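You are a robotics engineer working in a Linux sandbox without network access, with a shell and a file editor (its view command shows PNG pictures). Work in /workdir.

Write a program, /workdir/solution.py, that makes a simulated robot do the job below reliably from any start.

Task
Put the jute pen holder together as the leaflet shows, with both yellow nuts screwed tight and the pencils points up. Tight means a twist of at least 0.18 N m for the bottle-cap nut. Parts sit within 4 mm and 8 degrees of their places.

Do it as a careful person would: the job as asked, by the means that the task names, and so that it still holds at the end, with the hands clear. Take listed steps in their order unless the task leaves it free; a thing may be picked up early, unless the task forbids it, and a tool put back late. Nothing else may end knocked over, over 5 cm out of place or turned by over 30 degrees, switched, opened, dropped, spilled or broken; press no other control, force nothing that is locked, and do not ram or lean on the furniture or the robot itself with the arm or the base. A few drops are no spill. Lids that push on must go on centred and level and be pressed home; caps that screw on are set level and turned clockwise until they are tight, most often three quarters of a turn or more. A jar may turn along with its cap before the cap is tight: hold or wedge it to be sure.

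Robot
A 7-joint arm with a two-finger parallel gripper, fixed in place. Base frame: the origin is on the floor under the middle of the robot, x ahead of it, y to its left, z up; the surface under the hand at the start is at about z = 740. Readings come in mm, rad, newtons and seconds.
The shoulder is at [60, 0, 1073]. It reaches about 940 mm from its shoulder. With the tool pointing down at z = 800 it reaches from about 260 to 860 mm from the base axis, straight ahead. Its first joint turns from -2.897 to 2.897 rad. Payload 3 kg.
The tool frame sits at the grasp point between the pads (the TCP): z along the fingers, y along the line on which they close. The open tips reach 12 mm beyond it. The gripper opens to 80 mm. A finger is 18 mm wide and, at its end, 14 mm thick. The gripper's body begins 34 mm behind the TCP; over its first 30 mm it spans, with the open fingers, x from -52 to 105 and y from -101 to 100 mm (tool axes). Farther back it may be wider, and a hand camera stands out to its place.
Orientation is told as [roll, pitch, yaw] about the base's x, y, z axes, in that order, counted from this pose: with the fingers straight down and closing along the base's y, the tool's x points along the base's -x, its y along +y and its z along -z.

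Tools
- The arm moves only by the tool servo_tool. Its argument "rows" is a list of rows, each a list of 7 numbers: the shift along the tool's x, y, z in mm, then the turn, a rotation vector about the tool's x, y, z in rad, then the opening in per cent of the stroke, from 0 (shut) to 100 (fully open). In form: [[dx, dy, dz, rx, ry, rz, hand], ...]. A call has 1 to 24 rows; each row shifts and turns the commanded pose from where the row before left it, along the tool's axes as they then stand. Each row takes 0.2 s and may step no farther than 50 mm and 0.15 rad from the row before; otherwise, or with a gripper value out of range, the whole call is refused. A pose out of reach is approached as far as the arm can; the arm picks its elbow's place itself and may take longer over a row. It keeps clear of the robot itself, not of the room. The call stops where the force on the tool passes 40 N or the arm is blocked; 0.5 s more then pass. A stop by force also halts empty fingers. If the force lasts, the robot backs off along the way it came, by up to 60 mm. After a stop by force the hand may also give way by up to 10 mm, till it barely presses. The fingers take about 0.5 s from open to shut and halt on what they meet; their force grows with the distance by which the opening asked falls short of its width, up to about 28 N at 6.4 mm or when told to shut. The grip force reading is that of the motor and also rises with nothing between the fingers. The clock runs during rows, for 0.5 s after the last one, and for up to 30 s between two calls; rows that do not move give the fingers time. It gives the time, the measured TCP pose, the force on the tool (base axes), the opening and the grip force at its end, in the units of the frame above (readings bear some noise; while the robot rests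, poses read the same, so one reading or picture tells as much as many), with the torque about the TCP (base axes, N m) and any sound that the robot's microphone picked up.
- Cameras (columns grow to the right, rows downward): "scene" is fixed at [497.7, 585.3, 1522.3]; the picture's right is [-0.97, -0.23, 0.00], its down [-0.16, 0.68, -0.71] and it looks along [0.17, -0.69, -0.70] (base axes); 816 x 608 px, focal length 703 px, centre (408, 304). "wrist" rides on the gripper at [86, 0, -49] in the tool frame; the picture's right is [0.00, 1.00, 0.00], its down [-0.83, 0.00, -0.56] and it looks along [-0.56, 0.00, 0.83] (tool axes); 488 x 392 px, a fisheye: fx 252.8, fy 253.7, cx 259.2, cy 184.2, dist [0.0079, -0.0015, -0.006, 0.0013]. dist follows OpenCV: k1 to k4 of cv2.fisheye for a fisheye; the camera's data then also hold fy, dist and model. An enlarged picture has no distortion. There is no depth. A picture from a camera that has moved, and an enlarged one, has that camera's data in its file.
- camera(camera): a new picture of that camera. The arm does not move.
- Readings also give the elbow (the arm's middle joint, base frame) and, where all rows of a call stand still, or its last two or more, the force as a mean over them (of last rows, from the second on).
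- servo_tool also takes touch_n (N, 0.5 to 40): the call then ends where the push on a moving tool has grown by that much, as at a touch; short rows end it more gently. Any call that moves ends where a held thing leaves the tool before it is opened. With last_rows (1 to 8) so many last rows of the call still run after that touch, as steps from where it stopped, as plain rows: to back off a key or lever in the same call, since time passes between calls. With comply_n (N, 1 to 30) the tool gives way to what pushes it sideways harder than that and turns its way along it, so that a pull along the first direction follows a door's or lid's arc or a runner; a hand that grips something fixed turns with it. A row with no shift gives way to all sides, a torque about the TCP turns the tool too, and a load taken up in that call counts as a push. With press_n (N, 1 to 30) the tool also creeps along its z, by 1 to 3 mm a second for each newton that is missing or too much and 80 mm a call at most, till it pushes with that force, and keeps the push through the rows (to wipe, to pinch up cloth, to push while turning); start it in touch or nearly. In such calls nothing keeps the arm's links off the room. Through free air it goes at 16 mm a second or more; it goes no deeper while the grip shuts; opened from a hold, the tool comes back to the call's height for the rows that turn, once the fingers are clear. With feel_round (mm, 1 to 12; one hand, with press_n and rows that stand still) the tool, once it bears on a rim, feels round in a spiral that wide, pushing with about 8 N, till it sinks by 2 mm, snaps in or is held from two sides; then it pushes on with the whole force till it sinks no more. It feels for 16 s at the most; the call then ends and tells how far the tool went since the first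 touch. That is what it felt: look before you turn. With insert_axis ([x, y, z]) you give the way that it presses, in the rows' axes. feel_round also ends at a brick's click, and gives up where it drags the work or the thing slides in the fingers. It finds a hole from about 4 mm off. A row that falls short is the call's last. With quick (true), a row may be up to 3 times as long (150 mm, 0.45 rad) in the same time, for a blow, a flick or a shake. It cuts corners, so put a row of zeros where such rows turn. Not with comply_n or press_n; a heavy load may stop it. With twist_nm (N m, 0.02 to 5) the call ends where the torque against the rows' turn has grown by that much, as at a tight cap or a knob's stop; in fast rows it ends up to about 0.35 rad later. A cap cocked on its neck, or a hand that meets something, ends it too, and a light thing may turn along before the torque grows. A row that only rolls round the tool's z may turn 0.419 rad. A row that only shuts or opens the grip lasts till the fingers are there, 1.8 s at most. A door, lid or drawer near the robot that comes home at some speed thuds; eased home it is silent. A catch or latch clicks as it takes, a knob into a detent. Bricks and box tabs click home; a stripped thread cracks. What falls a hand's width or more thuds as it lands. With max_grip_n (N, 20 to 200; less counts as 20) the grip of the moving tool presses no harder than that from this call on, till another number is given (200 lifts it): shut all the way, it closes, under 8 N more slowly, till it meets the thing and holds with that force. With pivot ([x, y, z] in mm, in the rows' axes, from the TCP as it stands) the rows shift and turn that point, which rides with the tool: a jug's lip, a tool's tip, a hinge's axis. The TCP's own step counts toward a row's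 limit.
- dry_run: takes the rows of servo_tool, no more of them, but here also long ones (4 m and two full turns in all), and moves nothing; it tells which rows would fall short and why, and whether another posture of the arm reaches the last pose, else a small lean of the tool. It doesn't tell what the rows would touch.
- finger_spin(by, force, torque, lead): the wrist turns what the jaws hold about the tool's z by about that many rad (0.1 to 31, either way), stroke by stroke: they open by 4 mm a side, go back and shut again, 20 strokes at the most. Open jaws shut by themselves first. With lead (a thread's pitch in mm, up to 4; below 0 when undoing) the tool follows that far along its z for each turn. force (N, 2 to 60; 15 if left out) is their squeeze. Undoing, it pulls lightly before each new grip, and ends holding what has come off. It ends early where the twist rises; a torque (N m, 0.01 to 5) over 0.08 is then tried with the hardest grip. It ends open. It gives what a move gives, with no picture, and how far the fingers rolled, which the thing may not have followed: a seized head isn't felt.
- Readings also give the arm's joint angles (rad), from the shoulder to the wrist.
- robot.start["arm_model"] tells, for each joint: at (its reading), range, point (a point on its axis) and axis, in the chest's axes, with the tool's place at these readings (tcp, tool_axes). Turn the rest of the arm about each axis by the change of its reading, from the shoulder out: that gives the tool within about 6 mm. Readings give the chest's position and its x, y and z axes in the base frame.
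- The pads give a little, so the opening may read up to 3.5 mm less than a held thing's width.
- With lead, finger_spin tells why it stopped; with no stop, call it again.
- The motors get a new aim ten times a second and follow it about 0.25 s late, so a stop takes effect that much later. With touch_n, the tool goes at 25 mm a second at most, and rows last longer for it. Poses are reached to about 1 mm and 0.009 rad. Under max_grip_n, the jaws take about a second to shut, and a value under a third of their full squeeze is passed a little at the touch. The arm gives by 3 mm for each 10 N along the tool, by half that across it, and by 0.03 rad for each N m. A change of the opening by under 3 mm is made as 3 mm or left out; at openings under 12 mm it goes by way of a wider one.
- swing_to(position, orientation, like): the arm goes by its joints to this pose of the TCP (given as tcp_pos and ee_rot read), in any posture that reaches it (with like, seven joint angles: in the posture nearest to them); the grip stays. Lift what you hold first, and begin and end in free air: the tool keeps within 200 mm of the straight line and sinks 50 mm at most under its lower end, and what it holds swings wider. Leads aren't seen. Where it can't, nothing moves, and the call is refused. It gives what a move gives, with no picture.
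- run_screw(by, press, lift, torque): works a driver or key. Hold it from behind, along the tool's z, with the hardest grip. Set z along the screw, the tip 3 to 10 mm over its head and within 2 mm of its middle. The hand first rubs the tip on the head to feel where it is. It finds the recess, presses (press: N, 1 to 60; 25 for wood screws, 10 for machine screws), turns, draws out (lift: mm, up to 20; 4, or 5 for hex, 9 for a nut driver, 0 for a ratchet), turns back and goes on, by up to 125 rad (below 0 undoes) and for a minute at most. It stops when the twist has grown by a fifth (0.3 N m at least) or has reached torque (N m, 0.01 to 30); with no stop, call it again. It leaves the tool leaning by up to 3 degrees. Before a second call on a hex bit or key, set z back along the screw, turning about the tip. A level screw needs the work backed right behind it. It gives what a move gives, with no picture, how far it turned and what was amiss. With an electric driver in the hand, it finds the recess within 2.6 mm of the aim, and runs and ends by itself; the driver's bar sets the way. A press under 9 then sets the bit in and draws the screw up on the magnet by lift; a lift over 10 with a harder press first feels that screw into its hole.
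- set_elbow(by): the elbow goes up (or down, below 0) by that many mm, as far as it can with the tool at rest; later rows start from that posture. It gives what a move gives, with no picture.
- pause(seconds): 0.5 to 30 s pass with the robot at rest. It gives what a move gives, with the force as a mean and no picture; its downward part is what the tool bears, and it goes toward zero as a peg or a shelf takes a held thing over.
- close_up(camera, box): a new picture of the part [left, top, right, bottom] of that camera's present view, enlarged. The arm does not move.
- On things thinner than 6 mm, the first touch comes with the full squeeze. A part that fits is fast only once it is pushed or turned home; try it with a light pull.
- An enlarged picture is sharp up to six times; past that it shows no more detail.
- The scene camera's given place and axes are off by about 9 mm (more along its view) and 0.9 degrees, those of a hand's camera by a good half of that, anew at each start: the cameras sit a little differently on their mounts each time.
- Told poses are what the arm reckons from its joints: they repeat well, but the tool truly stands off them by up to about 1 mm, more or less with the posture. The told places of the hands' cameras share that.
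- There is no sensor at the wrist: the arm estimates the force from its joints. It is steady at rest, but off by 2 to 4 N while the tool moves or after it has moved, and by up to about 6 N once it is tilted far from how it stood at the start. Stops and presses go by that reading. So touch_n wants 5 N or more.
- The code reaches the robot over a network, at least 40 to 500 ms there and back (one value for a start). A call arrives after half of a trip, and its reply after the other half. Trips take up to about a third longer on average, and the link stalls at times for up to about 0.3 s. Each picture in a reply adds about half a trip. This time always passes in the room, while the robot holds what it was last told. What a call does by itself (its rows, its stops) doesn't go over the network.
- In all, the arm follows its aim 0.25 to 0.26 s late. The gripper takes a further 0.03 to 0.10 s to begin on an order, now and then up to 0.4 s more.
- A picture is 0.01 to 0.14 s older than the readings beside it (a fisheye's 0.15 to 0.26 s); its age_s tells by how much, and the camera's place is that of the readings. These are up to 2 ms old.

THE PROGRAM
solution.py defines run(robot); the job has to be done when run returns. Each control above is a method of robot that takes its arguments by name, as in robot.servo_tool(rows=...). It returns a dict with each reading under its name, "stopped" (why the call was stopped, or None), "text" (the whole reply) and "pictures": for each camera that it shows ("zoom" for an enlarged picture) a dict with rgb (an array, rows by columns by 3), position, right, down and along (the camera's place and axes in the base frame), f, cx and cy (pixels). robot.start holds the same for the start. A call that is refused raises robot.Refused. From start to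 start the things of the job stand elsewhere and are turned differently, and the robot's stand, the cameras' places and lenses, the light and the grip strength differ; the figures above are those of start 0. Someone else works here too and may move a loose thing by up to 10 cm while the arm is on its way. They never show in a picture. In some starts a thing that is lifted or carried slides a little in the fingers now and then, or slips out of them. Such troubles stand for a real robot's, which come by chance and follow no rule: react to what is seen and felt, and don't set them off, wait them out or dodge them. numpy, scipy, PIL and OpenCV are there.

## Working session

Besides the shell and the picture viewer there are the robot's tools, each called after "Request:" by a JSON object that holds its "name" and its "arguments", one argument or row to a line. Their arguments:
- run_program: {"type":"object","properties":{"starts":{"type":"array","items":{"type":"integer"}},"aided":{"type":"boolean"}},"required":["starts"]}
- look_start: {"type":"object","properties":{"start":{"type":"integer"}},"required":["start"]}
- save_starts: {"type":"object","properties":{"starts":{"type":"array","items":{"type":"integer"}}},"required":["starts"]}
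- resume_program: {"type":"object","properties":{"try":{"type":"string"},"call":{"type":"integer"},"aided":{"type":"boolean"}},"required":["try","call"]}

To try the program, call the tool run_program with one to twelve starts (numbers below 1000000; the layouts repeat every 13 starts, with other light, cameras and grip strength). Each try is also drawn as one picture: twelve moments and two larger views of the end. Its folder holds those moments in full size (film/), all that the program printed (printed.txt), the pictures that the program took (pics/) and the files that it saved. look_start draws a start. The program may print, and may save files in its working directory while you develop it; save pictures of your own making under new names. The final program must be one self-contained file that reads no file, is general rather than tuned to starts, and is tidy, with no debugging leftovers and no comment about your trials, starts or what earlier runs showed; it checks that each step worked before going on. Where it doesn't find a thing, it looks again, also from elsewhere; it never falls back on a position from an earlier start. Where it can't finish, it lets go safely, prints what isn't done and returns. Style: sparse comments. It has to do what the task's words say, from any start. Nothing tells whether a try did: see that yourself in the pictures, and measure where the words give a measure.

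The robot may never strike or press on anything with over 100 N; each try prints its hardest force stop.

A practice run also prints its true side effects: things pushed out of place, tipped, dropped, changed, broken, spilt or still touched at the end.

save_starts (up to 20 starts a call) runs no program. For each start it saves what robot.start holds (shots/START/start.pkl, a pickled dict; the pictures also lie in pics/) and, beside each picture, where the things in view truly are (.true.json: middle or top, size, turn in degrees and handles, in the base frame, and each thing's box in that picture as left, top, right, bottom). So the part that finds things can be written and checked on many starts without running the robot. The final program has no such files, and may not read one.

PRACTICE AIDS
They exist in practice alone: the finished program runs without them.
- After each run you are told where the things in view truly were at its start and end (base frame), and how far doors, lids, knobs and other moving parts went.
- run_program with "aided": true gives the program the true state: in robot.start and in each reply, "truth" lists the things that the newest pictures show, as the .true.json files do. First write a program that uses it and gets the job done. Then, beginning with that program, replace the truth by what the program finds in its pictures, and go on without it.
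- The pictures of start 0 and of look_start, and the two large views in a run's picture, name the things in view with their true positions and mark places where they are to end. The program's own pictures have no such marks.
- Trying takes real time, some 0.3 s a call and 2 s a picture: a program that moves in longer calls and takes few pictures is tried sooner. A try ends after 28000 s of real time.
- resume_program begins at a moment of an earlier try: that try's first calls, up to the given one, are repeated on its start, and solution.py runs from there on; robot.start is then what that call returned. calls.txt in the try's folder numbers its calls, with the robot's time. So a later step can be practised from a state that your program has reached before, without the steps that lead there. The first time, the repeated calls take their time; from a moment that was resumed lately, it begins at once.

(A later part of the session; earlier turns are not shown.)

```bash
cd /workdir && cat src/c_solid.py src/d_parts.py
```

```text
# ---------------------------------------------------------------- solids

class Solid:
    """A box or an upright cylinder of one paint, perhaps with holes."""

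    def __init__(self, round_, pose, half, paint, holes=()):
        self.round, self.pose, self.half = round_, pose, np.array(half, float)
        self.paint, self.holes = paint, holes

    def squashed(self, factor):
        return Solid(self.round, self.pose, self.half * (1, factor, 1), self.paint,
                     [hole.squashed(factor) for hole in self.holes])

    def span(self, origin, rays):
        """Where rays enter and leave it."""
        o, d = (origin - self.pose.p) @ self.pose.R, rays @ self.pose.R
        d = np.where(np.abs(d) < 1e-9, 1e-9, d)
        a, b = (-self.half - o) / d, (self.half - o) / d
        enter, leave = np.minimum(a, b).max(1), np.maximum(a, b).min(1)
        if self.round:
            o, d = o[:2] / self.half[:2], d[:, :2] / self.half[:2]
            dd = (d ** 2).sum(1)
            middle = -(d @ o) / dd
            square = middle ** 2 - (o @ o - 1) / dd
            root = np.sqrt(np.maximum(square, 0))
            enter = np.where(square > 0, np.maximum(enter, middle - root), np.inf)
            leave = np.minimum(leave, middle + root)
        return enter, leave

    def hit(self, origin, rays):
        """Depth and paint of what rays meet first."""
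        enter, leave = self.span(origin, rays)
        paint = np.full(len(rays), self.paint, "U8")
        for hole in self.holes:
            a, b = hole.span(origin, rays)
            through = (a <= enter + 1e-3) & (b > enter)
            enter = np.where(through, b + 1e-3, enter)
            paint[through] = hole.paint
        return np.where((enter < leave) & (enter > 0), enter, np.inf), paint

    def edges(self, eye, step):
        """Points and tangents along its rims and outlines."""
        lines = []
        points, tangents = [], []
        if self.round:
            a, b, h = self.half
            angles = np.linspace(0, 2 * np.pi, max(16, int(2 * np.pi * a / step)), endpoint=False)
            c, s = np.cos(angles), np.sin(angles)
            for z in (-h, h):
                points.append(np.column_stack([a * c, b * s, np.full(len(c), z)]))
                tangents.append(unit(np.column_stack([-a * s, b * c, 0 * c])))
            e = (eye - self.pose.p) @ self.pose.R / self.half
            away = np.hypot(e[0], e[1])
            if away > 1:
                for side in (-1, 1):
                    angle = np.arctan2(e[1], e[0]) + side * np.arccos(1 / away)
                    lines.append((np.array([a * np.cos(angle), b * np.sin(angle), 0]), 2))
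        else:
            for axis in range(3):
                for signs in itertools.product((-1, 1), repeat=2):
                    lines.append((np.insert(signs, axis, 0) * self.half, axis))
        for middle, axis in lines:
            n = max(1, int(2 * self.half[axis] / step))
            along = ((np.arange(n) + 0.5) / n * 2 - 1) * self.half[axis]
            points.append(middle + np.outer(along, np.eye(3)[axis]))
            tangents.append(np.tile(np.eye(3)[axis], (n, 1)))
        return self.pose(np.vstack(points)), np.vstack(tangents) @ self.pose.R.T

    def cloud(self):
        step = 3 if self.half.max() < 140 else 10
        x, y, z = (np.linspace(-h, h, int(2 * h / step) + 2) for h in self.half)
        if self.round:
            r = self.half[0]
            turns = np.linspace(0, 2 * np.pi, int(2 * np.pi * r / step) + 6, endpoint=False)
            polar = [(r, h) for h in z] + [(a, h) for a in np.arange(r - step, 0, -step) for h in z[[0, -1]]]
            points = np.vstack([np.column_stack([a * np.cos(turns), a * np.sin(turns), h + 0 * turns])
                                for a, h in polar])
        else:
            faces = (x[[0, -1]], y, z), (x, y[[0, -1]], z), (x, y, z[[0, -1]])
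            points = np.vstack([np.stack(np.meshgrid(*face), -1).reshape(-1, 3) for face in faces])
        points = self.pose(points)
        return points[self.distance(points) < 0.1]

    def distance(self, points):
        q = np.abs((points - self.pose.p) @ self.pose.R)
        if self.round:
            q = np.stack([np.hypot(q[..., 0], q[..., 1]), q[..., 2]], -1) - self.half[1:]
        else:
            q = q - self.half
        distance = np.linalg.norm(np.maximum(q, 0), axis=-1) + np.minimum(q.max(-1), 0)
        for hole in self.holes:
            if hole.half[0] > 15:
                q = (points - hole.pose.p) @ hole.pose.R
                distance = np.maximum(distance, hole.half[0] - np.hypot(q[..., 0], q[..., 1]))
        return distance


def box(xs, ys, zs, paint="", holes=()):
    limits = np.array([xs, ys, zs], float)
    return Solid(False, Pose(limits.mean(1)), np.abs(limits[:, 1] - limits[:, 0]) / 2, paint, holes)


def disc(radius, zs, paint="", at=(0, 0), holes=()):
    return Solid(True, Pose((*at, np.mean(zs))), (radius, radius, (zs[1] - zs[0]) / 2), paint, holes)


def tube(outer, inner, zs, paint, at=(0, 0), lining=None):
    return disc(outer, zs, paint, at, [disc(inner, zs, lining or paint, at)])


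class Thing:
    parked = False

    def __init__(self, kind, solids, pose):
        self.kind, self.solids, self.pose = kind, solids, pose

    def points(self):
        return self.pose(np.vstack([solid.cloud for solid in self.solids]))

    def at(self, pose):
        return Thing(self.kind, self.solids, pose)

    def distance(self, points):
        local = self.pose.inv()(points)
        return np.min([solid.distance(local) for solid in self.solids], 0)


def cast(things, eye, rays):
    """Depth, paint and owner of what each ray meets first."""
    depth = np.full(len(rays), np.inf)
    paint = np.full(len(rays), "", "U8")
    owner = np.full(len(rays), -1)
    for i, thing in enumerate(things):
        origin, local = thing.pose.inv()(eye), rays @ thing.pose.R
        for solid in thing.solids:
            d, p = solid.hit(origin, local)
            nearer = d < depth
            depth[nearer], paint[nearer], owner[nearer] = d[nearer], p[nearer], i
    return depth, paint, owner


# ---------------------------------------------------------------- the kit and the hand (mm)

SIDES = (-1, 1)
SLAB, BLOCK_TOP, COLLAR_TOP, STUD_TOP = 18, 46, 30, 66
ROW, CAN_X, STUD_X, HOLE_Y, HOLE_X = 16, 33, 105, -41, 42
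TALL, SHORT, REEL, YOKE, NUT, BANGLE, DIVIDER, EARS, PENCIL = 117, 70, 34, 5, 15, 12, 56, 16, 135


def countersunk(at):
    return disc(5.5, (BLOCK_TOP - 1.25, BLOCK_TOP), "block", at), disc(4.35, (SLAB + 2, BLOCK_TOP - 1.25), "hole", at)


def can(height):
    return [disc(24.9, (1.5, height - 0.8), "twine", holes=[disc(21.1, (2, height - 0.8), "copper")])]


def divider(paint, slot_up):
    thick, middle, top = (-1.9, 1.9), DIVIDER / 2, DIVIDER
    solids = [box((s * 2.5, s * 19.7), thick, (0, top - EARS), paint) for s in SIDES]
    solids += [box((s * 2.5, s * 25), thick, (top - EARS, top), paint) for s in SIDES]
    return solids + [box((-2.6, 2.6), thick, (0, middle) if slot_up else (middle, top), paint)]


def pencil(paint):
    """Its z runs from the butt to the point."""
    cone = [disc(3.2 - 0.56 * i, (116.5 + 3 * i, 119.5 + 3 * i), "cedar") for i in range(4)]
    return [disc(3.5, (0, 116.5), paint), *cone, disc(0.7, (128.5, PENCIL))]


SHAPES = {
    "base": [
        box((-124.7, 124.7), (-54.8, 54.8), (2.6, SLAB), "marble"),
        box((-61.9, 61.9), (HOLE_Y - 10.8, HOLE_Y + 10.8), (SLAB, BLOCK_TOP), "block",
            [hole for i in (-1, 0, 1) for hole in countersunk((i * HOLE_X, HOLE_Y))]),
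        *(tube(29.25, 26.4, (SLAB, COLLAR_TOP - 1.3), "brass", (s * CAN_X, ROW)) for s in SIDES),
        *(disc(2.95, (SLAB, STUD_TOP - 0.8), "steel", (s * STUD_X, ROW)) for s in SIDES)],
    "tall can": can(TALL),
    "short can": can(SHORT),
    "reel": [disc(13.4, (0.2, 3.6), "beech"),
             disc(12.7, (3.6, REEL - 3.8), "thread", holes=[disc(3.6, (5, REEL - 3.8), "hole")]),
             disc(13.4, (REEL - 3.8, REEL - 0.3), "beech", holes=[disc(3.6, (0, REEL - 0.3), "hole")])],
    "yoke": [box((-66, 66), (-34.1, 34.1), (0.8, 4.2), "teal",
                 [disc(26.35, (0.8, 4.2), "teal", (s * CAN_X, 0)) for s in SIDES]),
             *(box((s * 66, s * 121), (-16.1, 16.1), (0.8, 4.2), "teal",
                   [disc(4.1, (0.8, 4.2), "teal", (s * STUD_X, 0))]) for s in SIDES)],
    "nut": [disc(14.95, (0.1, NUT - 0.8), "yellow")],
    "red bangle": [tube(29.85, 26.3, (0.9, BANGLE - 1.1), "red")],
    "green bangle": [tube(29.85, 26.3, (0.9, BANGLE - 1.1), "green")],
    "orange divider": divider("orange", True),
    "blue divider": divider("blue", False),
    "leaflet": [Solid(False, Pose(R=rot(EX * -28.5 * DEG)) * Pose((0, 1, 150)), (211, 1, 150), "paper"),
                box((-211, 211), (150, 230), (0, 120))],
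    "cradle": [*(box((s * 55, s * 65), (-34, 34), (0, 16)) for s in SIDES), box((-55, 55), (-7, 7), (0, 6))],
    "divider rack": [box((-30, 30), (-41, 41), (0, 17))],
    "pencil rack": [box((-43, 43), (-51, 51), (0, 4)),
                    *(box((s * 33, s * 43), (-51, 51), (4, 14.5)) for s in SIDES)],
    **{paint + " pencil": pencil(paint) for paint in ("red", "yellow", "blue")},
}


def part(kind, pose):
    return Thing(kind, SHAPES[kind], pose)


def fingers(opening, painted=False):
    pad, side = ("pad", "finger") if painted else ("", "")
    solids = []
    for s in SIDES:
        y = opening / 2
        solids += [box((-8.5, 8.5), (s * y, s * (y + 9.8)), (-5.5, 10.2), pad),
                   box((-8.5, 8.5), (s * (y + 9.8), s * (y + 14.8)), (-5.5, 10.2), side),
                   box((-10.5, 10.5), (s * (y + 8), s * (y + 20)), (-16, -4.5)),
                   box((-11, 11), (s * (y + 10), s * (y + 26)), (-36, -16))]
    return solids


def hand_body():
    camera = Solid(False, Pose((87, 0, -64), rot(EY * -34 * DEG)), (13, 13, 13), "")
    stalk = Solid(False, Pose((54, 0, -82), rot(EY * -24 * DEG)), (28, 6, 6), "")
    return [box((-20, 20), (-101, 101), (-50, -34)), box((-25, 25), (-103, 101), (-80, -50)),
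            box((-31, 31), (-104, 101), (-112, -80)), box((-52, -28), (-17, 17), (-85, -44)),
            camera, stalk, disc(45, (-175, -108)), box((-22, 22), (-100, 96), (-152, -112))]


HAND = hand_body()
```

```bash
cd /workdir && cat src/e_fit.py src/f_arm.py
```

```text
# ---------------------------------------------------------------- fitting outlines

# hue and its tolerance in degrees, least and most saturation
PAINTS = {
    "teal": (177, 20, 0.28, 1.0),
    "green": (105, 45, 0.28, 1.0),
    "red": (2, 13, 0.46, 1.0),
    "yellow": (49, 11, 0.52, 1.0),
    "orange": (22, 10, 0.64, 1.0),
    "blue": (226, 20, 0.28, 1.0),
    "brass": (48, 9, 0.38, 1.0),
    "block": (18, 9, 0.24, 0.70),
    "copper": (14, 18, 0.72, 1.0),
    "beech": (38, 7, 0.28, 0.62),
    "cedar": (35, 12, 0.15, 0.58),
    "twine": (31, 9, 0.22, 0.60),
    "wood": (31, 6, 0.24, 0.54),
    "marble": (0, 180, 0.0, 0.22),
    "paper": (0, 180, 0.0, 0.20),
    "thread": (0, 180, 0.0, 0.32),
    "steel": (0, 180, 0.0, 0.28),
    "finger": (0, 180, 0.0, 0.25),
}
WOOD = np.array([1.0, 0.8, 0.59])
DARK = ("hole", "pad")
CLOSE_TO_WOOD = ("beech", "cedar", "twine")
BLEACHED = ("yellow", "orange", "red", "beech")


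def soft(x):
    return 0.5 + 0.5 * np.tanh(x)


def likeness(rgb, paint):
    hue, tolerance, least, most = PAINTS[paint]
    hsv = cv2.cvtColor(np.ascontiguousarray(rgb, np.float32), cv2.COLOR_RGB2HSV)
    glare = soft((rgb[..., 0] - 238) / 8) if paint in BLEACHED else 0
    off = np.abs((hsv[..., 0] - hue - 8 * glare + 180) % 360 - 180)
    like = soft((tolerance + 8 * glare - off) / 2.5) if tolerance < 180 else np.ones_like(off)
    if least > 0:
        like = like * soft((hsv[..., 1] - least * (1 - 0.45 * glare)) / 0.05)
    if most < 1:
        like = like * soft((most - hsv[..., 1]) / 0.05)
    return like


def white_balance(views):
    """Gains that give the commonest colour, the table's, its usual tint."""
    pixels = np.vstack([view.rgb[view.clear][::7] for view in views]) + 1
    tints, tint = np.log(pixels / pixels[:, :1]), np.log(WOOD)
    for reach in (0.4, 0.15, 0.08, 0.08):
        near = np.abs(tints - tint).max(1) < reach
        if near.any():
            tint = np.median(tints[near], 0)
    return (WOOD / np.exp(tint)).astype(np.float32)


def side_score(paint, beyond, near, far):
    """How well colours on the two sides of an edge fit a paint on the near side."""
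    if paint in DARK:
        return soft(np.log((far.sum(-1) + 20) / (near.sum(-1) + 20)) / 0.15 - 1)
    if paint not in PAINTS or (paint, beyond) == ("twine", "copper"):
        return np.ones(near.shape[:-1])
    score = 0.05 + 0.95 * likeness(near, paint)
    if not beyond and paint not in CLOSE_TO_WOOD:
        score = score * (1 - 0.8 * likeness(far, paint))
    return score


class Outline:
    """Points where a thing's paint meets another in one view."""

    def __init__(self, view, camera, thing, others=(), step=2.0):
        self.view = view
        eye = thing.pose.inv()(camera.p)
        shapes = [s for solid in thing.solids if solid.paint for s in (solid, *solid.holes)]
        found = [shape.edges(eye, step) for shape in shapes]
        self.shape = np.concatenate([np.full(len(p), i) for i, (p, _) in enumerate(found)])
        self.points, tangents = (np.vstack(column) for column in zip(*found))
        self.across = unit(np.cross(tangents, self.points - eye))
        uv = view.project(thing.pose(self.points), camera)
        ahead = (thing.pose(self.points) - camera.p) @ camera.R[:, 2] > 10
        tangents = tangents[self.keep(view.inside(uv, 6) & ahead)]

        world, across = thing.pose(self.points), self.across @ thing.pose.R.T
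        reach = np.linalg.norm(world - camera.p, axis=1)
        offsets = np.array([-1.0, -0.04, 0.04, 1.0])
        rays = unit(world + offsets[:, None, None] * across - camera.p).reshape(-1, 3)
        depth, paint, owner = (a.reshape(4, -1) for a in cast([thing, *others], camera.p, rays))
        mine = (owner[1:3] == 0) & (np.abs(depth[1:3] - reach) < 2.5)
        clean = (paint[0] == paint[1]) & (paint[2] == paint[3]) & (paint[1] != paint[2])
        covered = ((owner > 0) & (depth < reach - 2.5)).any(0)
        painted = (mine & (paint[1:3] != "")).any(0)
        self.paints, self.foreign = paint[1:3].T, owner[1:3].T > 0
        tangents = tangents[self.keep(painted & clean & ~covered)]

        self.uv = view.project(thing.pose(self.points), camera)
        self.along = unit(view.project(thing.pose(self.points + 0.1 * tangents), camera) - self.uv)
        outward = (view.project(thing.pose(self.points + 0.1 * self.across), camera) - self.uv) * 10
        self.normal = self.along[:, ::-1] * (1, -1)
        self.scale = (outward * self.normal).sum(1)
        self.normal *= np.sign(self.scale)[:, None]
        self.scale = np.abs(self.scale)

    def keep(self, mask):
        for name in ("points", "across", "shape", "paints", "foreign"):
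            if hasattr(self, name):
                setattr(self, name, getattr(self, name)[mask])
        return mask

    def scan(self, reach, taps):
        """Scores each place within reach (mm) across the outline as the edge."""
        self.pitch = np.maximum(reach * self.scale / taps, 0.7)
        self.taps = taps
        offsets = np.arange(-taps - 3, taps + 4) * self.pitch[:, None]
        line = self.uv[:, None] + offsets[..., None] * self.normal[:, None]
        spread = np.maximum(0.3 * self.scale, 1)[:, None, None] * self.along[:, None]
        colour = np.mean([self.view.sample(line + k * spread) for k in (-1, -0.5, 0, 0.5, 1)], 0)
        slope = ndimage.gaussian_filter1d(colour, 1.1, axis=1, order=1)[:, 3:-3]
        self.slope = np.linalg.norm(slope, axis=-1)
        contrast = self.slope / (colour[:, 3:-3].mean(-1) + 25)
        self.score = contrast / (contrast + 0.04) * self.view.inside(line[:, 3:-3])
        for a, b in set(map(tuple, self.paints)):
            rows = (self.paints == (a, b)).all(1)
            before, after = colour[rows, :-6], colour[rows, 6:]
            for side, fits in enumerate((side_score(a, b, before, after), side_score(b, a, after, before))):
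                self.score[rows] *= np.maximum(fits, 0.35 * self.foreign[rows, side, None])

    def match(self, expected, width):
        """Takes the best edge near each expected offset (pixels)."""
        rows = np.arange(len(self.uv))
        slope = self.slope
        peak = np.zeros(slope.shape, bool)
        peak[:, 1:-1] = (slope[:, 1:-1] >= slope[:, :-2]) & (slope[:, 1:-1] > slope[:, 2:])
        offsets = np.arange(-self.taps, self.taps + 1) * self.pitch[:, None]
        width = np.maximum(width * self.scale, 1.5 * self.pitch)[:, None]
        value = peak * self.score * np.exp(-0.5 * ((offsets - expected[:, None]) / width) ** 2)
        best = np.clip(value.argmax(1), 1, 2 * self.taps - 1)
        a, b, c = (slope[rows, best + k] for k in (-1, 0, 1))
        fine = np.clip(0.5 * (a - c) / np.minimum(a - 2 * b + c, -1e-6), -0.5, 0.5)
        self.offset = offsets[rows, best] + fine * self.pitch
        self.weight = self.score[rows, best] * (value[rows, best] > 0.03)

    def shift(self, camera, pose):
        return ((self.view.project(pose(self.points), camera) - self.uv) * self.normal).sum(1)


class Sight:
    """A thing in a view; place(x) gives the camera's and the thing's pose for parameters x."""

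    def __init__(self, view, thing, place, others=(), step=2.0):
        self.view, self.thing, self.place, self.others, self.step = view, thing, place, others, step

    def outline(self, x):
        camera, pose = self.place(x)
        outline = Outline(self.view, camera, self.thing.at(pose), self.others, self.step)
        nudges = np.eye(len(x)) * 1e-4
        outline.jacobian = np.column_stack([outline.shift(*self.place(x + d)) / 1e-4 for d in nudges])
        return outline


def fit(sights, sigma, trials=None, reaches=(2.5, 1.0), x=None):
    """Parameters that lay the outlines on the pictures' edges, and the share of them that fits."""
    sigma = np.asarray(sigma, float)
    x = np.zeros(len(sigma)) if x is None else np.array(x, float)
    if trials is not None:
        total = np.zeros(len(trials))
        for o in (sight.outline(x) for sight in sights):
            if len(o.uv):
                shifts = trials @ o.jacobian.T
                o.scan(np.percentile(np.abs(shifts / o.scale).max(0), 80) + 1, 30)
                score = ndimage.maximum_filter1d(o.score, 3, axis=1)
                index = np.rint(shifts / o.pitch).astype(int) + o.taps
                valid = (index >= 0) & (index <= 2 * o.taps)
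                total += (score[np.arange(len(o.uv)), np.clip(index, 0, 2 * o.taps)] * valid).sum(1)
        x = x + trials[(total * np.exp(-((trials / sigma) ** 2).sum(1) / 60)).argmax()]
    share = 0.0
    for reach in reaches:
        outlines = [o for o in (sight.outline(x) for sight in sights) if len(o.uv)]
        if sum(len(o.uv) for o in outlines) < 10:
            return x, 0.0
        for o in outlines:
            o.scan(reach, 14)
        scale = np.concatenate([o.scale for o in outlines])
        jacobian = np.vstack([o.jacobian for o in outlines]) / scale[:, None]
        step = np.zeros(len(x))
        for width in reach * np.array([0.7, 0.4, 0.25]):
            for o in outlines:
                o.match(o.jacobian @ step, width)
            offset = np.concatenate([o.offset for o in outlines]) / scale
            weight = np.concatenate([o.weight for o in outlines])
            noise = np.hypot(0.5 * width, 0.4 / scale)
            for _ in range(4):
                error = offset - jacobian @ step
                w = weight / (1 + (error / noise) ** 2) ** 2 / (2 * noise) ** 2
                normal = (jacobian.T * w) @ jacobian + np.diag(sigma ** -2)
                step = np.linalg.solve(normal, jacobian.T @ (w * offset) - x / sigma ** 2)
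        x = x + step
        error = offset - jacobian @ step
        share = np.mean(np.clip(weight * 5 - 0.75, 0, 1) * (np.abs(error) < np.hypot(0.4, 0.8 / scale)))
    return x, float(share)


def grid(size, **axes):
    """Trial parameters: for each index ('i0', ...) a pair of reach and spacing."""
    ranges = [np.zeros(1)] * size
    for name, (reach, spacing) in axes.items():
        n = int(round(reach / spacing))
        ranges[int(name[1:])] = np.arange(-n, n + 1) * spacing
    return np.array(list(itertools.product(*ranges)))


# ---------------------------------------------------------------- arm and cameras

class Arm:
    def __init__(self, robot):
        self.robot, self.reading = robot, robot.start
        self.kin = Kinematics(robot.start)
        self.aim = self.pose
        self.opening = 80.0

    @property
    def pose(self):
        return reading_pose(self.reading)

    @property
    def joints(self):
        return np.array(self.reading["joint angles"])

    @property
    def width(self):
        return self.reading["grip_width"]

    @property
    def gripping(self):
        return self.reading["grasp_force"] > 2 and self.width > 1.2

    def rows(self, poses, step, turn):
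        rows, last = [], self.aim
        for pose in poses:
            spin = rotvec(last.R.T @ pose.R)
            n = int(np.ceil(max(np.linalg.norm(pose.p - last.p) / step, np.linalg.norm(spin) / turn, 1e-9)))
            for i in range(n):
                shift = (pose.p - last.p) / n @ last.R @ rot(spin * i / n)
                rows.append([*map(float, shift), *map(float, spin / n), self.opening / 0.8])
            last = pose
        return rows

    def send(self, rows, **guard):
        for i in range(0, len(rows), 24):
            self.reading = self.robot.servo_tool(rows=rows[i:i + 24], **guard)
            if self.reading["stopped"]:
                return False
        return True

    def still(self, count):
        return [[0, 0, 0, 0, 0, 0, self.opening / 0.8]] * count

    def holds(self):
        """A soft thing gives in the grip, so a slack grip is read a second time."""
        if not self.gripping:
            self.grip(self.opening)
        return self.gripping

    def false_alarm(self):
        return "left the tool" in (self.reading["stopped"] or "") and self.holds()

    def move(self, *poses, step=40, turn=0.14, rest=2, free=True, **guard):
        """Straight through the poses. A free move ends in the air, where the reading shows the aim."""
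        for _ in range(4):
            done = self.send(self.rows(poses, step, turn) + self.still(rest), **guard)
            self.aim = self.pose if free or not done else poses[-1]
            if not self.false_alarm():
                break
            poses = poses[np.argmin([np.linalg.norm(pose.p - self.aim.p) for pose in poses]):]
        return done

    def feel(self, pose, step, push, rest=1):
        """Towards a pose till the push has grown by so much."""
        return self.move(pose, step=step, rest=rest, free=False, touch_n=push)

    def grip(self, opening, **limit):
        self.opening = float(np.clip(opening, 0, 80))
        for _ in range(3):
            if self.send(self.still(2), **limit):
                break
            self.aim = self.pose

    def swing(self, pose, joints):
        angles = Rotation.from_matrix(pose.R @ DOWN).as_euler("xyz")
        for _ in range(4):
            try:
                self.reading = self.robot.swing_to(position=pose.p.tolist(), orientation=angles.tolist(),
                                                   like=[float(q) for q in joints])
            except self.robot.Refused:
                return False
            self.aim = self.pose
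            if not self.false_alarm():
                break
        self.send(self.still(1))
        self.aim = self.pose
        return True


class Eyes:
    """Takes pictures and corrects them for the wrist camera's mounting and colour cast."""

    def __init__(self, arm):
        self.arm, self.robot = arm, arm.robot
        self.lens = View(self.robot.start["pictures"]["wrist"])
        self.mount, self.pictures = arm.pose.inv() * self.lens.told, 1
        self.correction = np.zeros(6)
        self.gains = np.ones(3, np.float32)

    def camera(self, tool):
        return (tool * self.mount).nudged(self.correction)

    def correct(self, view):
        view.camera = view.told.nudged(self.correction)
        if view.dist is not None:
            view.clear = view.uncovered([view.hand])
        return view

    def wrist(self, picture):
        view = View(picture)
        view.rgb *= self.gains
        self.pictures += 1
        off = (self.arm.pose * self.mount).inv() * view.told
        self.mount = self.mount.nudged(np.r_[off.p, rotvec(off.R)] / self.pictures)
        view.tool, view.width = view.told * self.mount.inv(), self.arm.width
        view.hand = Thing("hand", HAND + fingers(view.width), view.tool)
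        return self.correct(view)

    def wide(self):
        return self.wrist(self.robot.camera(camera="wrist")["pictures"]["wrist"])

    def zoom(self, points, margin):
        """A close-up of these points and of margin (mm) round them."""
        camera = self.camera(self.arm.pose)
        around = np.vstack([camera.R.T[:2], -camera.R.T[:2]]) * margin
        uv = self.lens.project((np.reshape(points, (-1, 1, 3)) + around).reshape(-1, 3), camera)
        size = self.lens.rgb.shape[1::-1]
        low, high = np.clip(uv.min(0), 0, size), np.clip(uv.max(0), 0, size)
        if (high - low).min() < 12:
            return self.wide()
        reply = self.robot.close_up(camera="wrist", box=[float(v) for v in (*low, *high)])
        return self.wrist(reply["pictures"]["zoom"])

    def looking_at(self, point, axes, distance):
        """The tool's pose that shows the point from that far, clear of the fingers."""
        camera = self.camera(Pose(R=axes))
        return Pose(point - distance * camera.R @ rot(EX * 8 * DEG) @ EZ - camera.p, axes)
```

```bash
cd /workdir && cat src/g_chart.py src/g_world.py src/h_plan.py
```

```text
# ---------------------------------------------------------------- searching the table

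CELL = 2.5
MARKS = ("teal", "green", "red", "yellow", "orange", "blue", "brass", "block", "marble", "copper",
         "hole", "beech", "thread")
# paints that stand out by their brightness, and the size in pixels of the surroundings they are compared with
SHADES = {"hole": 5, "beech": 14, "twine": 25}


def mark(view, paint):
    like = likeness(view.rgb, paint) if paint in PAINTS else 1
    if paint in SHADES:
        light = np.log(view.rgb.sum(-1) + 20)
        light -= cv2.GaussianBlur(light, (0, 0), SHADES[paint] * (4 if view.dist is None else 1))
        like = like * (soft((-0.25 - light) / 0.1) if paint in DARK else soft((light - 0.1) / 0.08))
    return like.astype(np.float32)


def stencil(thing):
    """For each of a thing's paints: its height and where it shows from above."""
    reach = max(np.abs(thing.pose(s.edges(EZ, 10)[0])[:, :2]).max() for s in thing.solids) * 1.15 + 14
    axis = np.arange(-int(reach / CELL), int(reach / CELL) + 1) * CELL
    x, y = np.meshgrid(axis, axis)
    eye = EZ * 2e4
    rays = unit(np.column_stack([x.ravel(), y.ravel(), 0 * x.ravel()]) - eye)
    paints = cast([thing], eye, rays)[1]
    filled = [Solid(s.round, s.pose, s.half, "") for s in thing.solids]
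    heights = eye[2] + rays[:, 2] * cast([Thing("", filled, thing.pose)], eye, rays)[0]
    marks = [paint for paint in MARKS if (paints == paint).sum() > 3] or ["twine"]
    return [(paint, round(np.median(heights[paints == paint])), (paints == paint).reshape(x.shape)) for paint in marks]


class Chart:
    """Wide views laid on level planes, to look for things by their paints."""

    def __init__(self, views, table, centre, reach):
        self.views, self.table = views, table
        axis = np.arange(-reach, reach, CELL)
        self.x, self.y = np.meshgrid(centre[0] + axis, centre[1] + axis)
        self.masks = [view.clear.astype(np.float32) for view in views]
        self.places = {}

    def explain(self, thing):
        """Leaves out the pixels that show this thing."""
        for view, mask in zip(self.views, self.masks):
            mask *= view.uncovered([thing], 0)

    def samples(self, paint, height):
        if height not in self.places:
            points = np.stack([self.x, self.y, np.full(self.x.shape, self.table + height)], -1)
            self.places[height] = [view.project(points).astype(np.float32) for view in self.views]
        for view, mask, uv in zip(self.views, self.masks, self.places[height]):
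            yield view.sample(uv, mark(view, paint)), view.sample(uv, mask) * view.inside(uv)

    def layer(self, paint, height):
        likes, seen = map(np.array, zip(*self.samples(paint, height)))
        count = seen.sum(0)
        return (likes * seen).sum(0) / (count + 0.3), count / (count + 0.3)

    def find(self, thing, yaws, count):
        """The likeliest poses, with scores, of a thing that rests on the table as given."""
        layers = [(*self.layer(paint, height), mask) for paint, height, mask in stencil(thing)]
        best, turn = np.full(self.x.shape, -1.0), np.zeros(self.x.shape)
        for yaw in yaws:
            score = 0
            for like, seen, mask in layers:
                spin = cv2.getRotationMatrix2D((len(mask) // 2,) * 2, -yaw / DEG, 1)
                inner = cv2.warpAffine(mask.astype(np.float32), spin, mask.shape)
                away = ndimage.distance_transform_edt(inner < 0.5) * CELL
                outer = ((away > 4) & (away < 11)).astype(np.float32)
                shown = np.maximum(cv2.filter2D(seen, -1, inner / inner.sum()), 0.6)
                score = score + cv2.filter2D(like, -1, inner / inner.sum() - outer / outer.sum()) / shown
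            better = score > best
            best[better], turn[better] = score[better], yaw
        found = []
        for _ in range(count):
            at = np.unravel_index(best.argmax(), best.shape)
            found.append((best[at] / len(layers), flat(self.x[at], self.y[at], self.table, turn[at]) * thing.pose))
            best[np.hypot(self.x - self.x[at], self.y - self.y[at]) < 26] = -1
        return found


class Silhouette:
    """Where a view shows a part's paints that the known things do not account for."""

    ALIKE = {"red": "copper", "orange": "copper", "copper": "red", "yellow": "brass", "thread": "marble"}

    def __init__(self, view, thing, others):
        paints = {shape.paint for solid in thing.solids for shape in (solid, *solid.holes)} - {"", "hole", "cedar"}
        depth, known = view.render([view.hand, *others])
        doubtful = np.isin(known, ["paper", *paints, *(self.ALIKE.get(paint, paint) for paint in paints)])
        self.depth, doubtful = (cv2.resize(image.astype(np.float32), view.rgb.shape[1::-1])
                                for image in (np.minimum(depth, 1e3), ndimage.binary_dilation(doubtful)))
        like = np.max([mark(view, paint) for paint in paints], 0) * (1 - 0.65 * doubtful)
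        self.view, self.like = view, 0.85 * like + 0.15 * cv2.GaussianBlur(like, (0, 0), view.f[0] / 60)

    def score(self, points):
        uv = self.view.project(points)
        hidden = self.view.sample(uv, self.depth) < np.linalg.norm(points - self.view.camera.p, axis=-1) - 3
        return np.where(hidden | ~self.view.inside(uv), 0.3, self.view.sample(uv, self.like))


def tumble(thing, views, others, centre, reach, count):
    """The likeliest poses, with scores, of a part that may lean any way above a place on the table."""
    rng = np.random.default_rng(len(views))
    silhouettes = [Silhouette(view, thing, others) for view in views]
    points = rng.permutation(np.vstack([s.cloud for s in thing.solids if s.paint not in ("", "cedar")]))[:70]
    pivot = points.mean(0)

    def score(places):
        return np.mean([s.score(places) for s in silhouettes], 0) * (places[..., 2] > centre[2] - 2)

    def rate(turns, places):
        return score((points - pivot) @ turns.transpose(0, 2, 1) + places[:, None]).mean(1)

    seeds = centre + rng.uniform((-reach, -reach, 0), (reach, reach, 160), (600, 600, 3))
    seeds = seeds.reshape(-1, 3)[np.argsort(-score(seeds).ravel())[:500]]
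    turns = Rotation.from_quat(rng.normal(size=(6000, 4))).as_matrix()
    places = rng.choice(seeds, len(turns)) - np.einsum("nij,nj->ni", turns, rng.choice(points - pivot, len(turns)))
    scores = rate(turns, places)
    for size in np.geomspace(700, 150, 70):
        keep = np.argsort(-scores)[:int(size)]
        turns, places, scores = turns[keep], places[keep], scores[keep]
        steps = rng.normal(size=(len(keep), 6)) * rng.uniform(0, size / 700, (len(keep), 1))
        tried = Rotation.from_rotvec(0.3 * steps[:, :3]).as_matrix() @ turns, places + 9 * steps[:, 3:]
        rated = rate(*tried)
        better = rated > scores
        turns[better], places[better], scores[better] = tried[0][better], tried[1][better], rated[better]
    found = []
    for _ in range(count):
        i = scores.argmax()
        found.append((scores[i], Pose(places[i] - turns[i] @ pivot, turns[i])))
        scores[(np.linalg.norm(places - places[i], axis=1) < 15) & (np.abs(turns[:, :, 2] @ turns[i, :, 2]) > 0.96)] = 0
    return found


# ---------------------------------------------------------------- what stands where

class Skyline:
    """How high things stand at and near each place."""

    def __init__(self, points, table, walls):
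        self.walls = walls
        heights = np.full((400, 400), float(table))
        np.maximum.at(heights, self.cells(points), points[:, 2])
        self.heights = ndimage.maximum_filter(heights, 7)

    @staticmethod
    def cells(points):
        return tuple(np.clip(points[:, :2] // 6 + 200, 0, 399).astype(int).T)

    def headroom(self, points):
        return (points[:, 2] - self.heights[self.cells(points)]).min()

    def room(self, points):
        return min([self.headroom(points)] + [wall.distance(points).min() + 6 for wall in self.walls])


class World:
    def __init__(self, table):
        self.table = table
        self.base, self.middle = None, np.array([450.0, 0.0, table])
        self.loose, self.fitted, self.fixed, self.walls = [], [], [], []
        self.clutter = self.bare = np.zeros((0, 2))
        self.mishaps = []

    def things(self, *without):
        everything = [self.base, *self.fitted, *self.loose, *self.fixed]
        return [thing for thing in everything if thing and thing not in without]

    def around(self, point, *without):
        return [thing for thing in self.things(*without) if thing.distance(point) < 130]

    def move_base(self, pose):
        shift = pose * self.base.pose.inv()
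        for thing in (self.base, *self.fitted):
            thing.pose = shift * thing.pose

    def obstacles(self, point, *without, reach=300):
        """Points of what surely stands near a point, and of how low and how high unknown things may stand."""
        layers = [np.column_stack([self.clutter, np.full(len(self.clutter), self.table + h)]) for h in (24, 53)]
        things = [thing for thing in self.things(*without) + self.walls if thing not in without]
        known = np.vstack([np.zeros((0, 3)), *(thing.points() for thing in things)])
        return [p[np.linalg.norm(p[:, :2] - point[:2], axis=1) < reach] for p in (known, *layers)]

    def skyline(self):
        return Skyline(np.vstack(self.obstacles(np.zeros(3), *self.walls, reach=np.inf)), self.table, self.walls)

    def arm_room(self, tool, joints):
        """How far wrist and forearm keep from the walls and the leaflet."""
        points = np.vstack([np.linspace(joints[3], joints[5], 5), tool([(0, 0, -200), (0, 0, -265)])])
        big = self.walls + [thing for thing in self.fixed if thing.kind == "leaflet"]
        return min([100] + [thing.distance(points).min() - 70 for thing in big])

    def ill_luck(self, tool):
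        """How often the hand has been blocked on its way to about this pose."""
        return sum(np.linalg.norm((tool.p - other.p)[:2]) < 25 and angle_between(tool, other) < 0.25
                   for other in self.mishaps)

    def hidden(self, eye, points, *without):
        """The share of these points that other things hide."""
        away = np.reshape(points, (-1, 3)) - eye
        return np.mean(cast(self.things(*without), eye, unit(away))[0] < np.linalg.norm(away, axis=1) - 3)

    def free_spot(self, near, shoulder, *without):
        """A bare place on the table that is easy to reach."""
        taken = np.vstack(self.obstacles(near, *without, reach=np.inf))[:, :2]
        room = cKDTree(taken).query(self.bare)[0]
        radius = np.linalg.norm(self.bare - shoulder[:2], axis=1)
        cost = np.linalg.norm(self.bare - near[:2], axis=1) + 5 * np.maximum(np.abs(radius - 550) - 120, 0)
        return np.r_[self.bare[(cost + 20 * np.maximum(95 - room, 0)).argmin()], self.table]


# ---------------------------------------------------------------- choosing grasps

PAD = 3.0
EYE = np.array([86.0, 0.0, -49.0])
ROUND = np.arange(0, 360, 10) * DEG
TWOFOLD = np.array([0, np.pi])
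TILTS = (0, 10, 18, 25, 32, 40, 47, 54, -10, -20, -30, -38, -46, -54)
HAND_POINTS = np.vstack([solid.edges(EZ, 25)[0] for solid in HAND])


class Grasp:
    """The tool's pose in a part's frame, with the pads' middle at a point of it."""

    def __init__(self, point, width, tilt, yaw=0, roll=0, cost=0.0):
        axes = tool_axes(yaw * DEG, tilt * DEG, roll * DEG)
        self.pose = Pose(np.array(point, float) - axes[:, 2] * PAD, axes)
        self.width, self.cost = width, cost + 0.4 * (tilt / 20) ** 2 + 0.1 * abs(roll)


def over(floor, tilt):
    """The lowest height of the pads' middle that keeps the tips off a floor."""
    return floor + 10.6 * np.cos(tilt * DEG) + 8.5 * abs(np.sin(tilt * DEG))


def round_grasps(width, heights):
    """Across a round part: by its middle, or a little short of it where the hand leans far."""
    return [Grasp((-np.sign(t) * short, 0, max(h, over(0, t))), width, t, cost=c + 0.6 * short)
            for t in TILTS for h, c in heights for short in ((0, 5) if abs(t) > 28 else (0,))]


def grasps(kind):
    """The ways to hold a part, the turns about its axis that leave it the same, and how it may be rocked."""
    if kind.endswith("can"):
        top = TALL if kind == "tall can" else SHORT
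        return round_grasps(50, [(top - 17, 0), (top - 8, 2), (top / 2, 2)]), ROUND, (0, 6, -6)
    if kind == "reel":
        return round_grasps(26, [(20, 0), (26, 2), (32, 5)]), ROUND, (0, 8, -8, 16, -16)
    if kind == "nut":
        return round_grasps(30, [(0, 0), (17, 4)]), ROUND, (0, 7, -7, 14, -14)
    if kind.endswith("bangle"):
        return round_grasps(60, [(0, 0)]), ROUND, (0,)
    if kind == "yoke":
        return [Grasp((x, 0, max(z, over(floor, t))), width, t, yaw=180, roll=r, cost=x / 30 + c)
                for x, width in ((44, 68), (52, 68), (79, 32)) for z, floor, c in ((4, -8, 0), (8, -2, 1.5))
                for t in (0, 8, 16, 25, 34) for r in (0, -5, 5, -10, 10) if width * np.tan(abs(r) * DEG) < 7
                ], TWOFOLD, (0,)
    if kind.endswith("divider"):
        holds = [(t, DIVIDER - depth, c) for t in TILTS for depth, c in ((5, 0), (1, 1.5))]
        faces = [Grasp((x, 0, h), 4, t, cost=c + 0.5 + abs(x - 13 * np.sign(-t or 1)) / 13)
                 for x in (0, 13, -13) for t, h, c in holds]
        edges = [Grasp((0, 0, h), 50, t, yaw=90 + skew, cost=c + abs(skew) / 5)
                 for skew in (0, 11, -11) for t, h, c in holds]
        lying = [Grasp((0, np.sign(t) * 12.3, DIVIDER - 6), 50, t, yaw=90, cost=5) for t in (46, 60, -46, -60)]
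        return faces + edges + lying, TWOFOLD, (0,)
    return [Grasp((np.sign(t) * high, 0, z), 7, t, cost=c + abs(z - 72) / 10 + abs(t - 54) / 40 - 0.4 * (t / 20) ** 2)
            for z in (62, 72, 82) for high, c in ((1.5, 0), (4, 1), (10.7, 6)) for t in (46, 54, 62, 70, -68, -78)
            ], np.arange(0, 360, 6) * DEG, (0,)


def clearance(solids, tool, points):
    local = tool.inv()(points)
    near = local[(np.abs(local - (20, 0, -80)) < (115, 130, 125)).all(1)]
    return min([25.0] + [solid.distance(near).min() for solid in solids if len(near)])


def way_out(tool):
    """Upwards, in the plane between the pads."""
    return unit(EZ - tool.R[:, 1] * tool.R[2, 1])


class Stance:
    """A pose of the tool on a part, how wide the fingers may open there, and what speaks against it."""

    def __init__(self, pose, spin, cost):
        self.pose, self.spin, self.cost = pose, spin, cost
        self.opening = self.room = self.joints = None
        self.lift = self.stroke = 0


class Site:
    """Where a part is to be taken or left."""

    def __init__(self, kin, world, thing, pose, gaps, hover):
        self.kin, self.world, self.thing, self.pose = kin, world, thing, pose
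        self.gaps, self.hover = gaps, hover
        self.hard, self.low, self.tall = world.obstacles(pose.p, thing)

    def stances(self, grasp, spins, rocks=(0,), lift=0):
        """Stances within reach, the handiest first."""
        found = []
        for spin, rock in itertools.product(spins, rocks):
            tool = self.pose.up(lift) * Pose(R=rot(EZ * spin)) * grasp.pose
            if tool.R[2, 2] > -0.15 or abs(tool.R[2, 1]) > 0.45:
                continue
            middle, axes = tool(EZ * PAD), rot(np.cross(tool.R[:, 1], EZ) * rock * DEG) @ tool.R
            tool = Pose(middle - axes[:, 2] * PAD, axes)
            slack = self.kin.slack(tool)
            if slack > 0:
                heading = np.arctan2(-tool.R[0, 1], tool.R[1, 1])
                cost = 0.25 * abs(wrap(heading - self.kin.azimuth(tool.p))) + 0.25 * abs(rock)
                found.append(Stance(tool, spin, cost + 4 * np.exp(-slack / 15) + 4 * np.exp(-slack / 3)))
        return sorted(found, key=lambda stance: stance.cost)

    def admits(self, stance, width):
        """Checks a stance against the surroundings and the arm, and adds to its cost."""
        pose, table = stance.pose, self.world.table
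        body = pose(HAND_POINTS)[:, 2].min() - table
        tips = pose([(x, y * (width / 2 + 19), 12) for x in (-7, 7) for y in SIDES])
        if body < 2 or tips[:, 2].min() < table + 0.3:
            return False
        body = min(body, clearance(HAND, pose, self.hard))
        if body < 0.5:
            return False
        options = []
        for gap in self.gaps:
            opening = min(width + 2 * gap, 80)
            room = min(clearance(fingers(opening), pose.moved(way_out(pose) * h), self.hard) for h in (0, 9))
            options.append((0.3 * max(0, 3.5 - room) ** 2 + 0.3 * (self.gaps[0] - gap), opening, room))
            if room > 3.5:
                break
        cost, stance.opening, room = min(options)
        stance.room = min(room, body)
        q = stance.joints = self.kin.posture(pose) if room > 0 and self.kin.slack(pose.up(self.hover)) > 0 else None
        high = None if q is None else self.kin.solve(pose.up(self.hover), q)
        if high is None or self.world.arm_room(*self.kin.forward(q)[:2]) < 0:
            return False
        cost += 0.06 * max(0, 9 - body) ** 2 + 3 * (clearance(HAND, pose, self.tall) < 3)
        cost += 6 * (clearance(HAND + fingers(stance.opening), pose, self.low) < 3)
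        cost += 2 * self.world.hidden(pose.up(self.hover)(EYE), pose(EZ * PAD), self.thing)
        cost += 7 * self.world.ill_luck(pose)
        stance.cost += cost + max(self.kin.strain(q), self.kin.strain(high))
        return True

    def best(self, stances, width, limit):
        best = None
        for stance in stances:
            if stance.cost >= limit:
                break
            if self.admits(stance, width) and stance.cost < limit:
                best, limit = stance, stance.cost
        return best

    def stroke(self, stances, width):
        """The best clockwise run of stances, told by its first one."""
        usable = {round(s.spin / DEG / 10) % 36: s for s in stances
                  if self.admits(s, width) and s.room > 2.5 and s.cost < 6}
        best = None
        for first, stance in usable.items():
            run = [stance]
            while len(run) < 15 and (first - len(run)) % 36 in usable:
                run.append(usable[(first - len(run)) % 36])
                if np.abs(run[-1].joints - run[-2].joints).max() > 0.6:
                    break
                cost = np.mean([s.cost for s in run]) + 25 / (len(run) - 1)
                if len(run) > 4 and (not best or cost < best[0]):
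                    best = cost, stance, (len(run) - 1) * 10 * DEG
        if best:
            cost, stance, stance.stroke = best
            stance.cost = cost
            return stance


class Target(Site):
    """Where a part is to be left. Where the hand cannot follow it down, it may drop by so much."""

    def __init__(self, kin, world, thing, pose, host=None, drop=0):
        super().__init__(kin, world, thing, pose, (4, 3), 60)
        self.host, self.drop = host, drop

    def lift(self, grasp):
        if not self.host:
            return self.drop
        points = self.host.points()
        for lift in range(0, self.drop + 1, 2):
            tool = self.pose.up(lift) * grasp.pose
            if clearance(HAND, tool, points) > 2.5 and clearance(fingers(grasp.width), tool, points) > 1:
                return lift
        return None

    def stance(self, grasp, limit=60):
        lift = self.lift(grasp)
        if lift is None:
            return None
        put = self.best(self.stances(grasp, grasps(self.thing.kind)[1], lift=lift), grasp.width, limit - 0.12 * lift)
        if put:
            put.lift, put.cost = lift, put.cost + 0.12 * lift
        return put


def plan_move(thing, target):
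    """The best grasp for taking a part to a target, with the stance to take it in, or None."""
    family, spins, rocks = grasps(thing.kind)
    here = Site(target.kin, target.world, thing, thing.pose, (7, 5, 3), 50)
    own = part(thing.kind, Pose()).points()
    best, limit = None, 40
    for grasp in sorted(family, key=lambda g: g.cost):
        if grasp.cost < limit and clearance(HAND, grasp.pose, own) >= 2:
            pick = here.best(here.stances(grasp, spins, rocks), grasp.width, limit - grasp.cost)
            put = pick and target.stance(grasp, limit - grasp.cost - pick.cost)
            if put:
                best, limit = (grasp, pick), grasp.cost + pick.cost + put.cost
    return best


def plan_strokes(kin, world, nut, seat):
    """The stance that allows the longest turns of a nut in its seat, or None."""
    site = Site(kin, world, nut, seat, (4, 3), 60)
    best, limit = None, 14
    for grasp in sorted(grasps("nut")[0], key=lambda g: g.cost):
        stance = grasp.cost + 2 < limit and site.stroke(site.stances(grasp, ROUND), grasp.width)
        if stance and grasp.cost + stance.cost < limit:
            best, limit = stance, grasp.cost + stance.cost
    return best
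```

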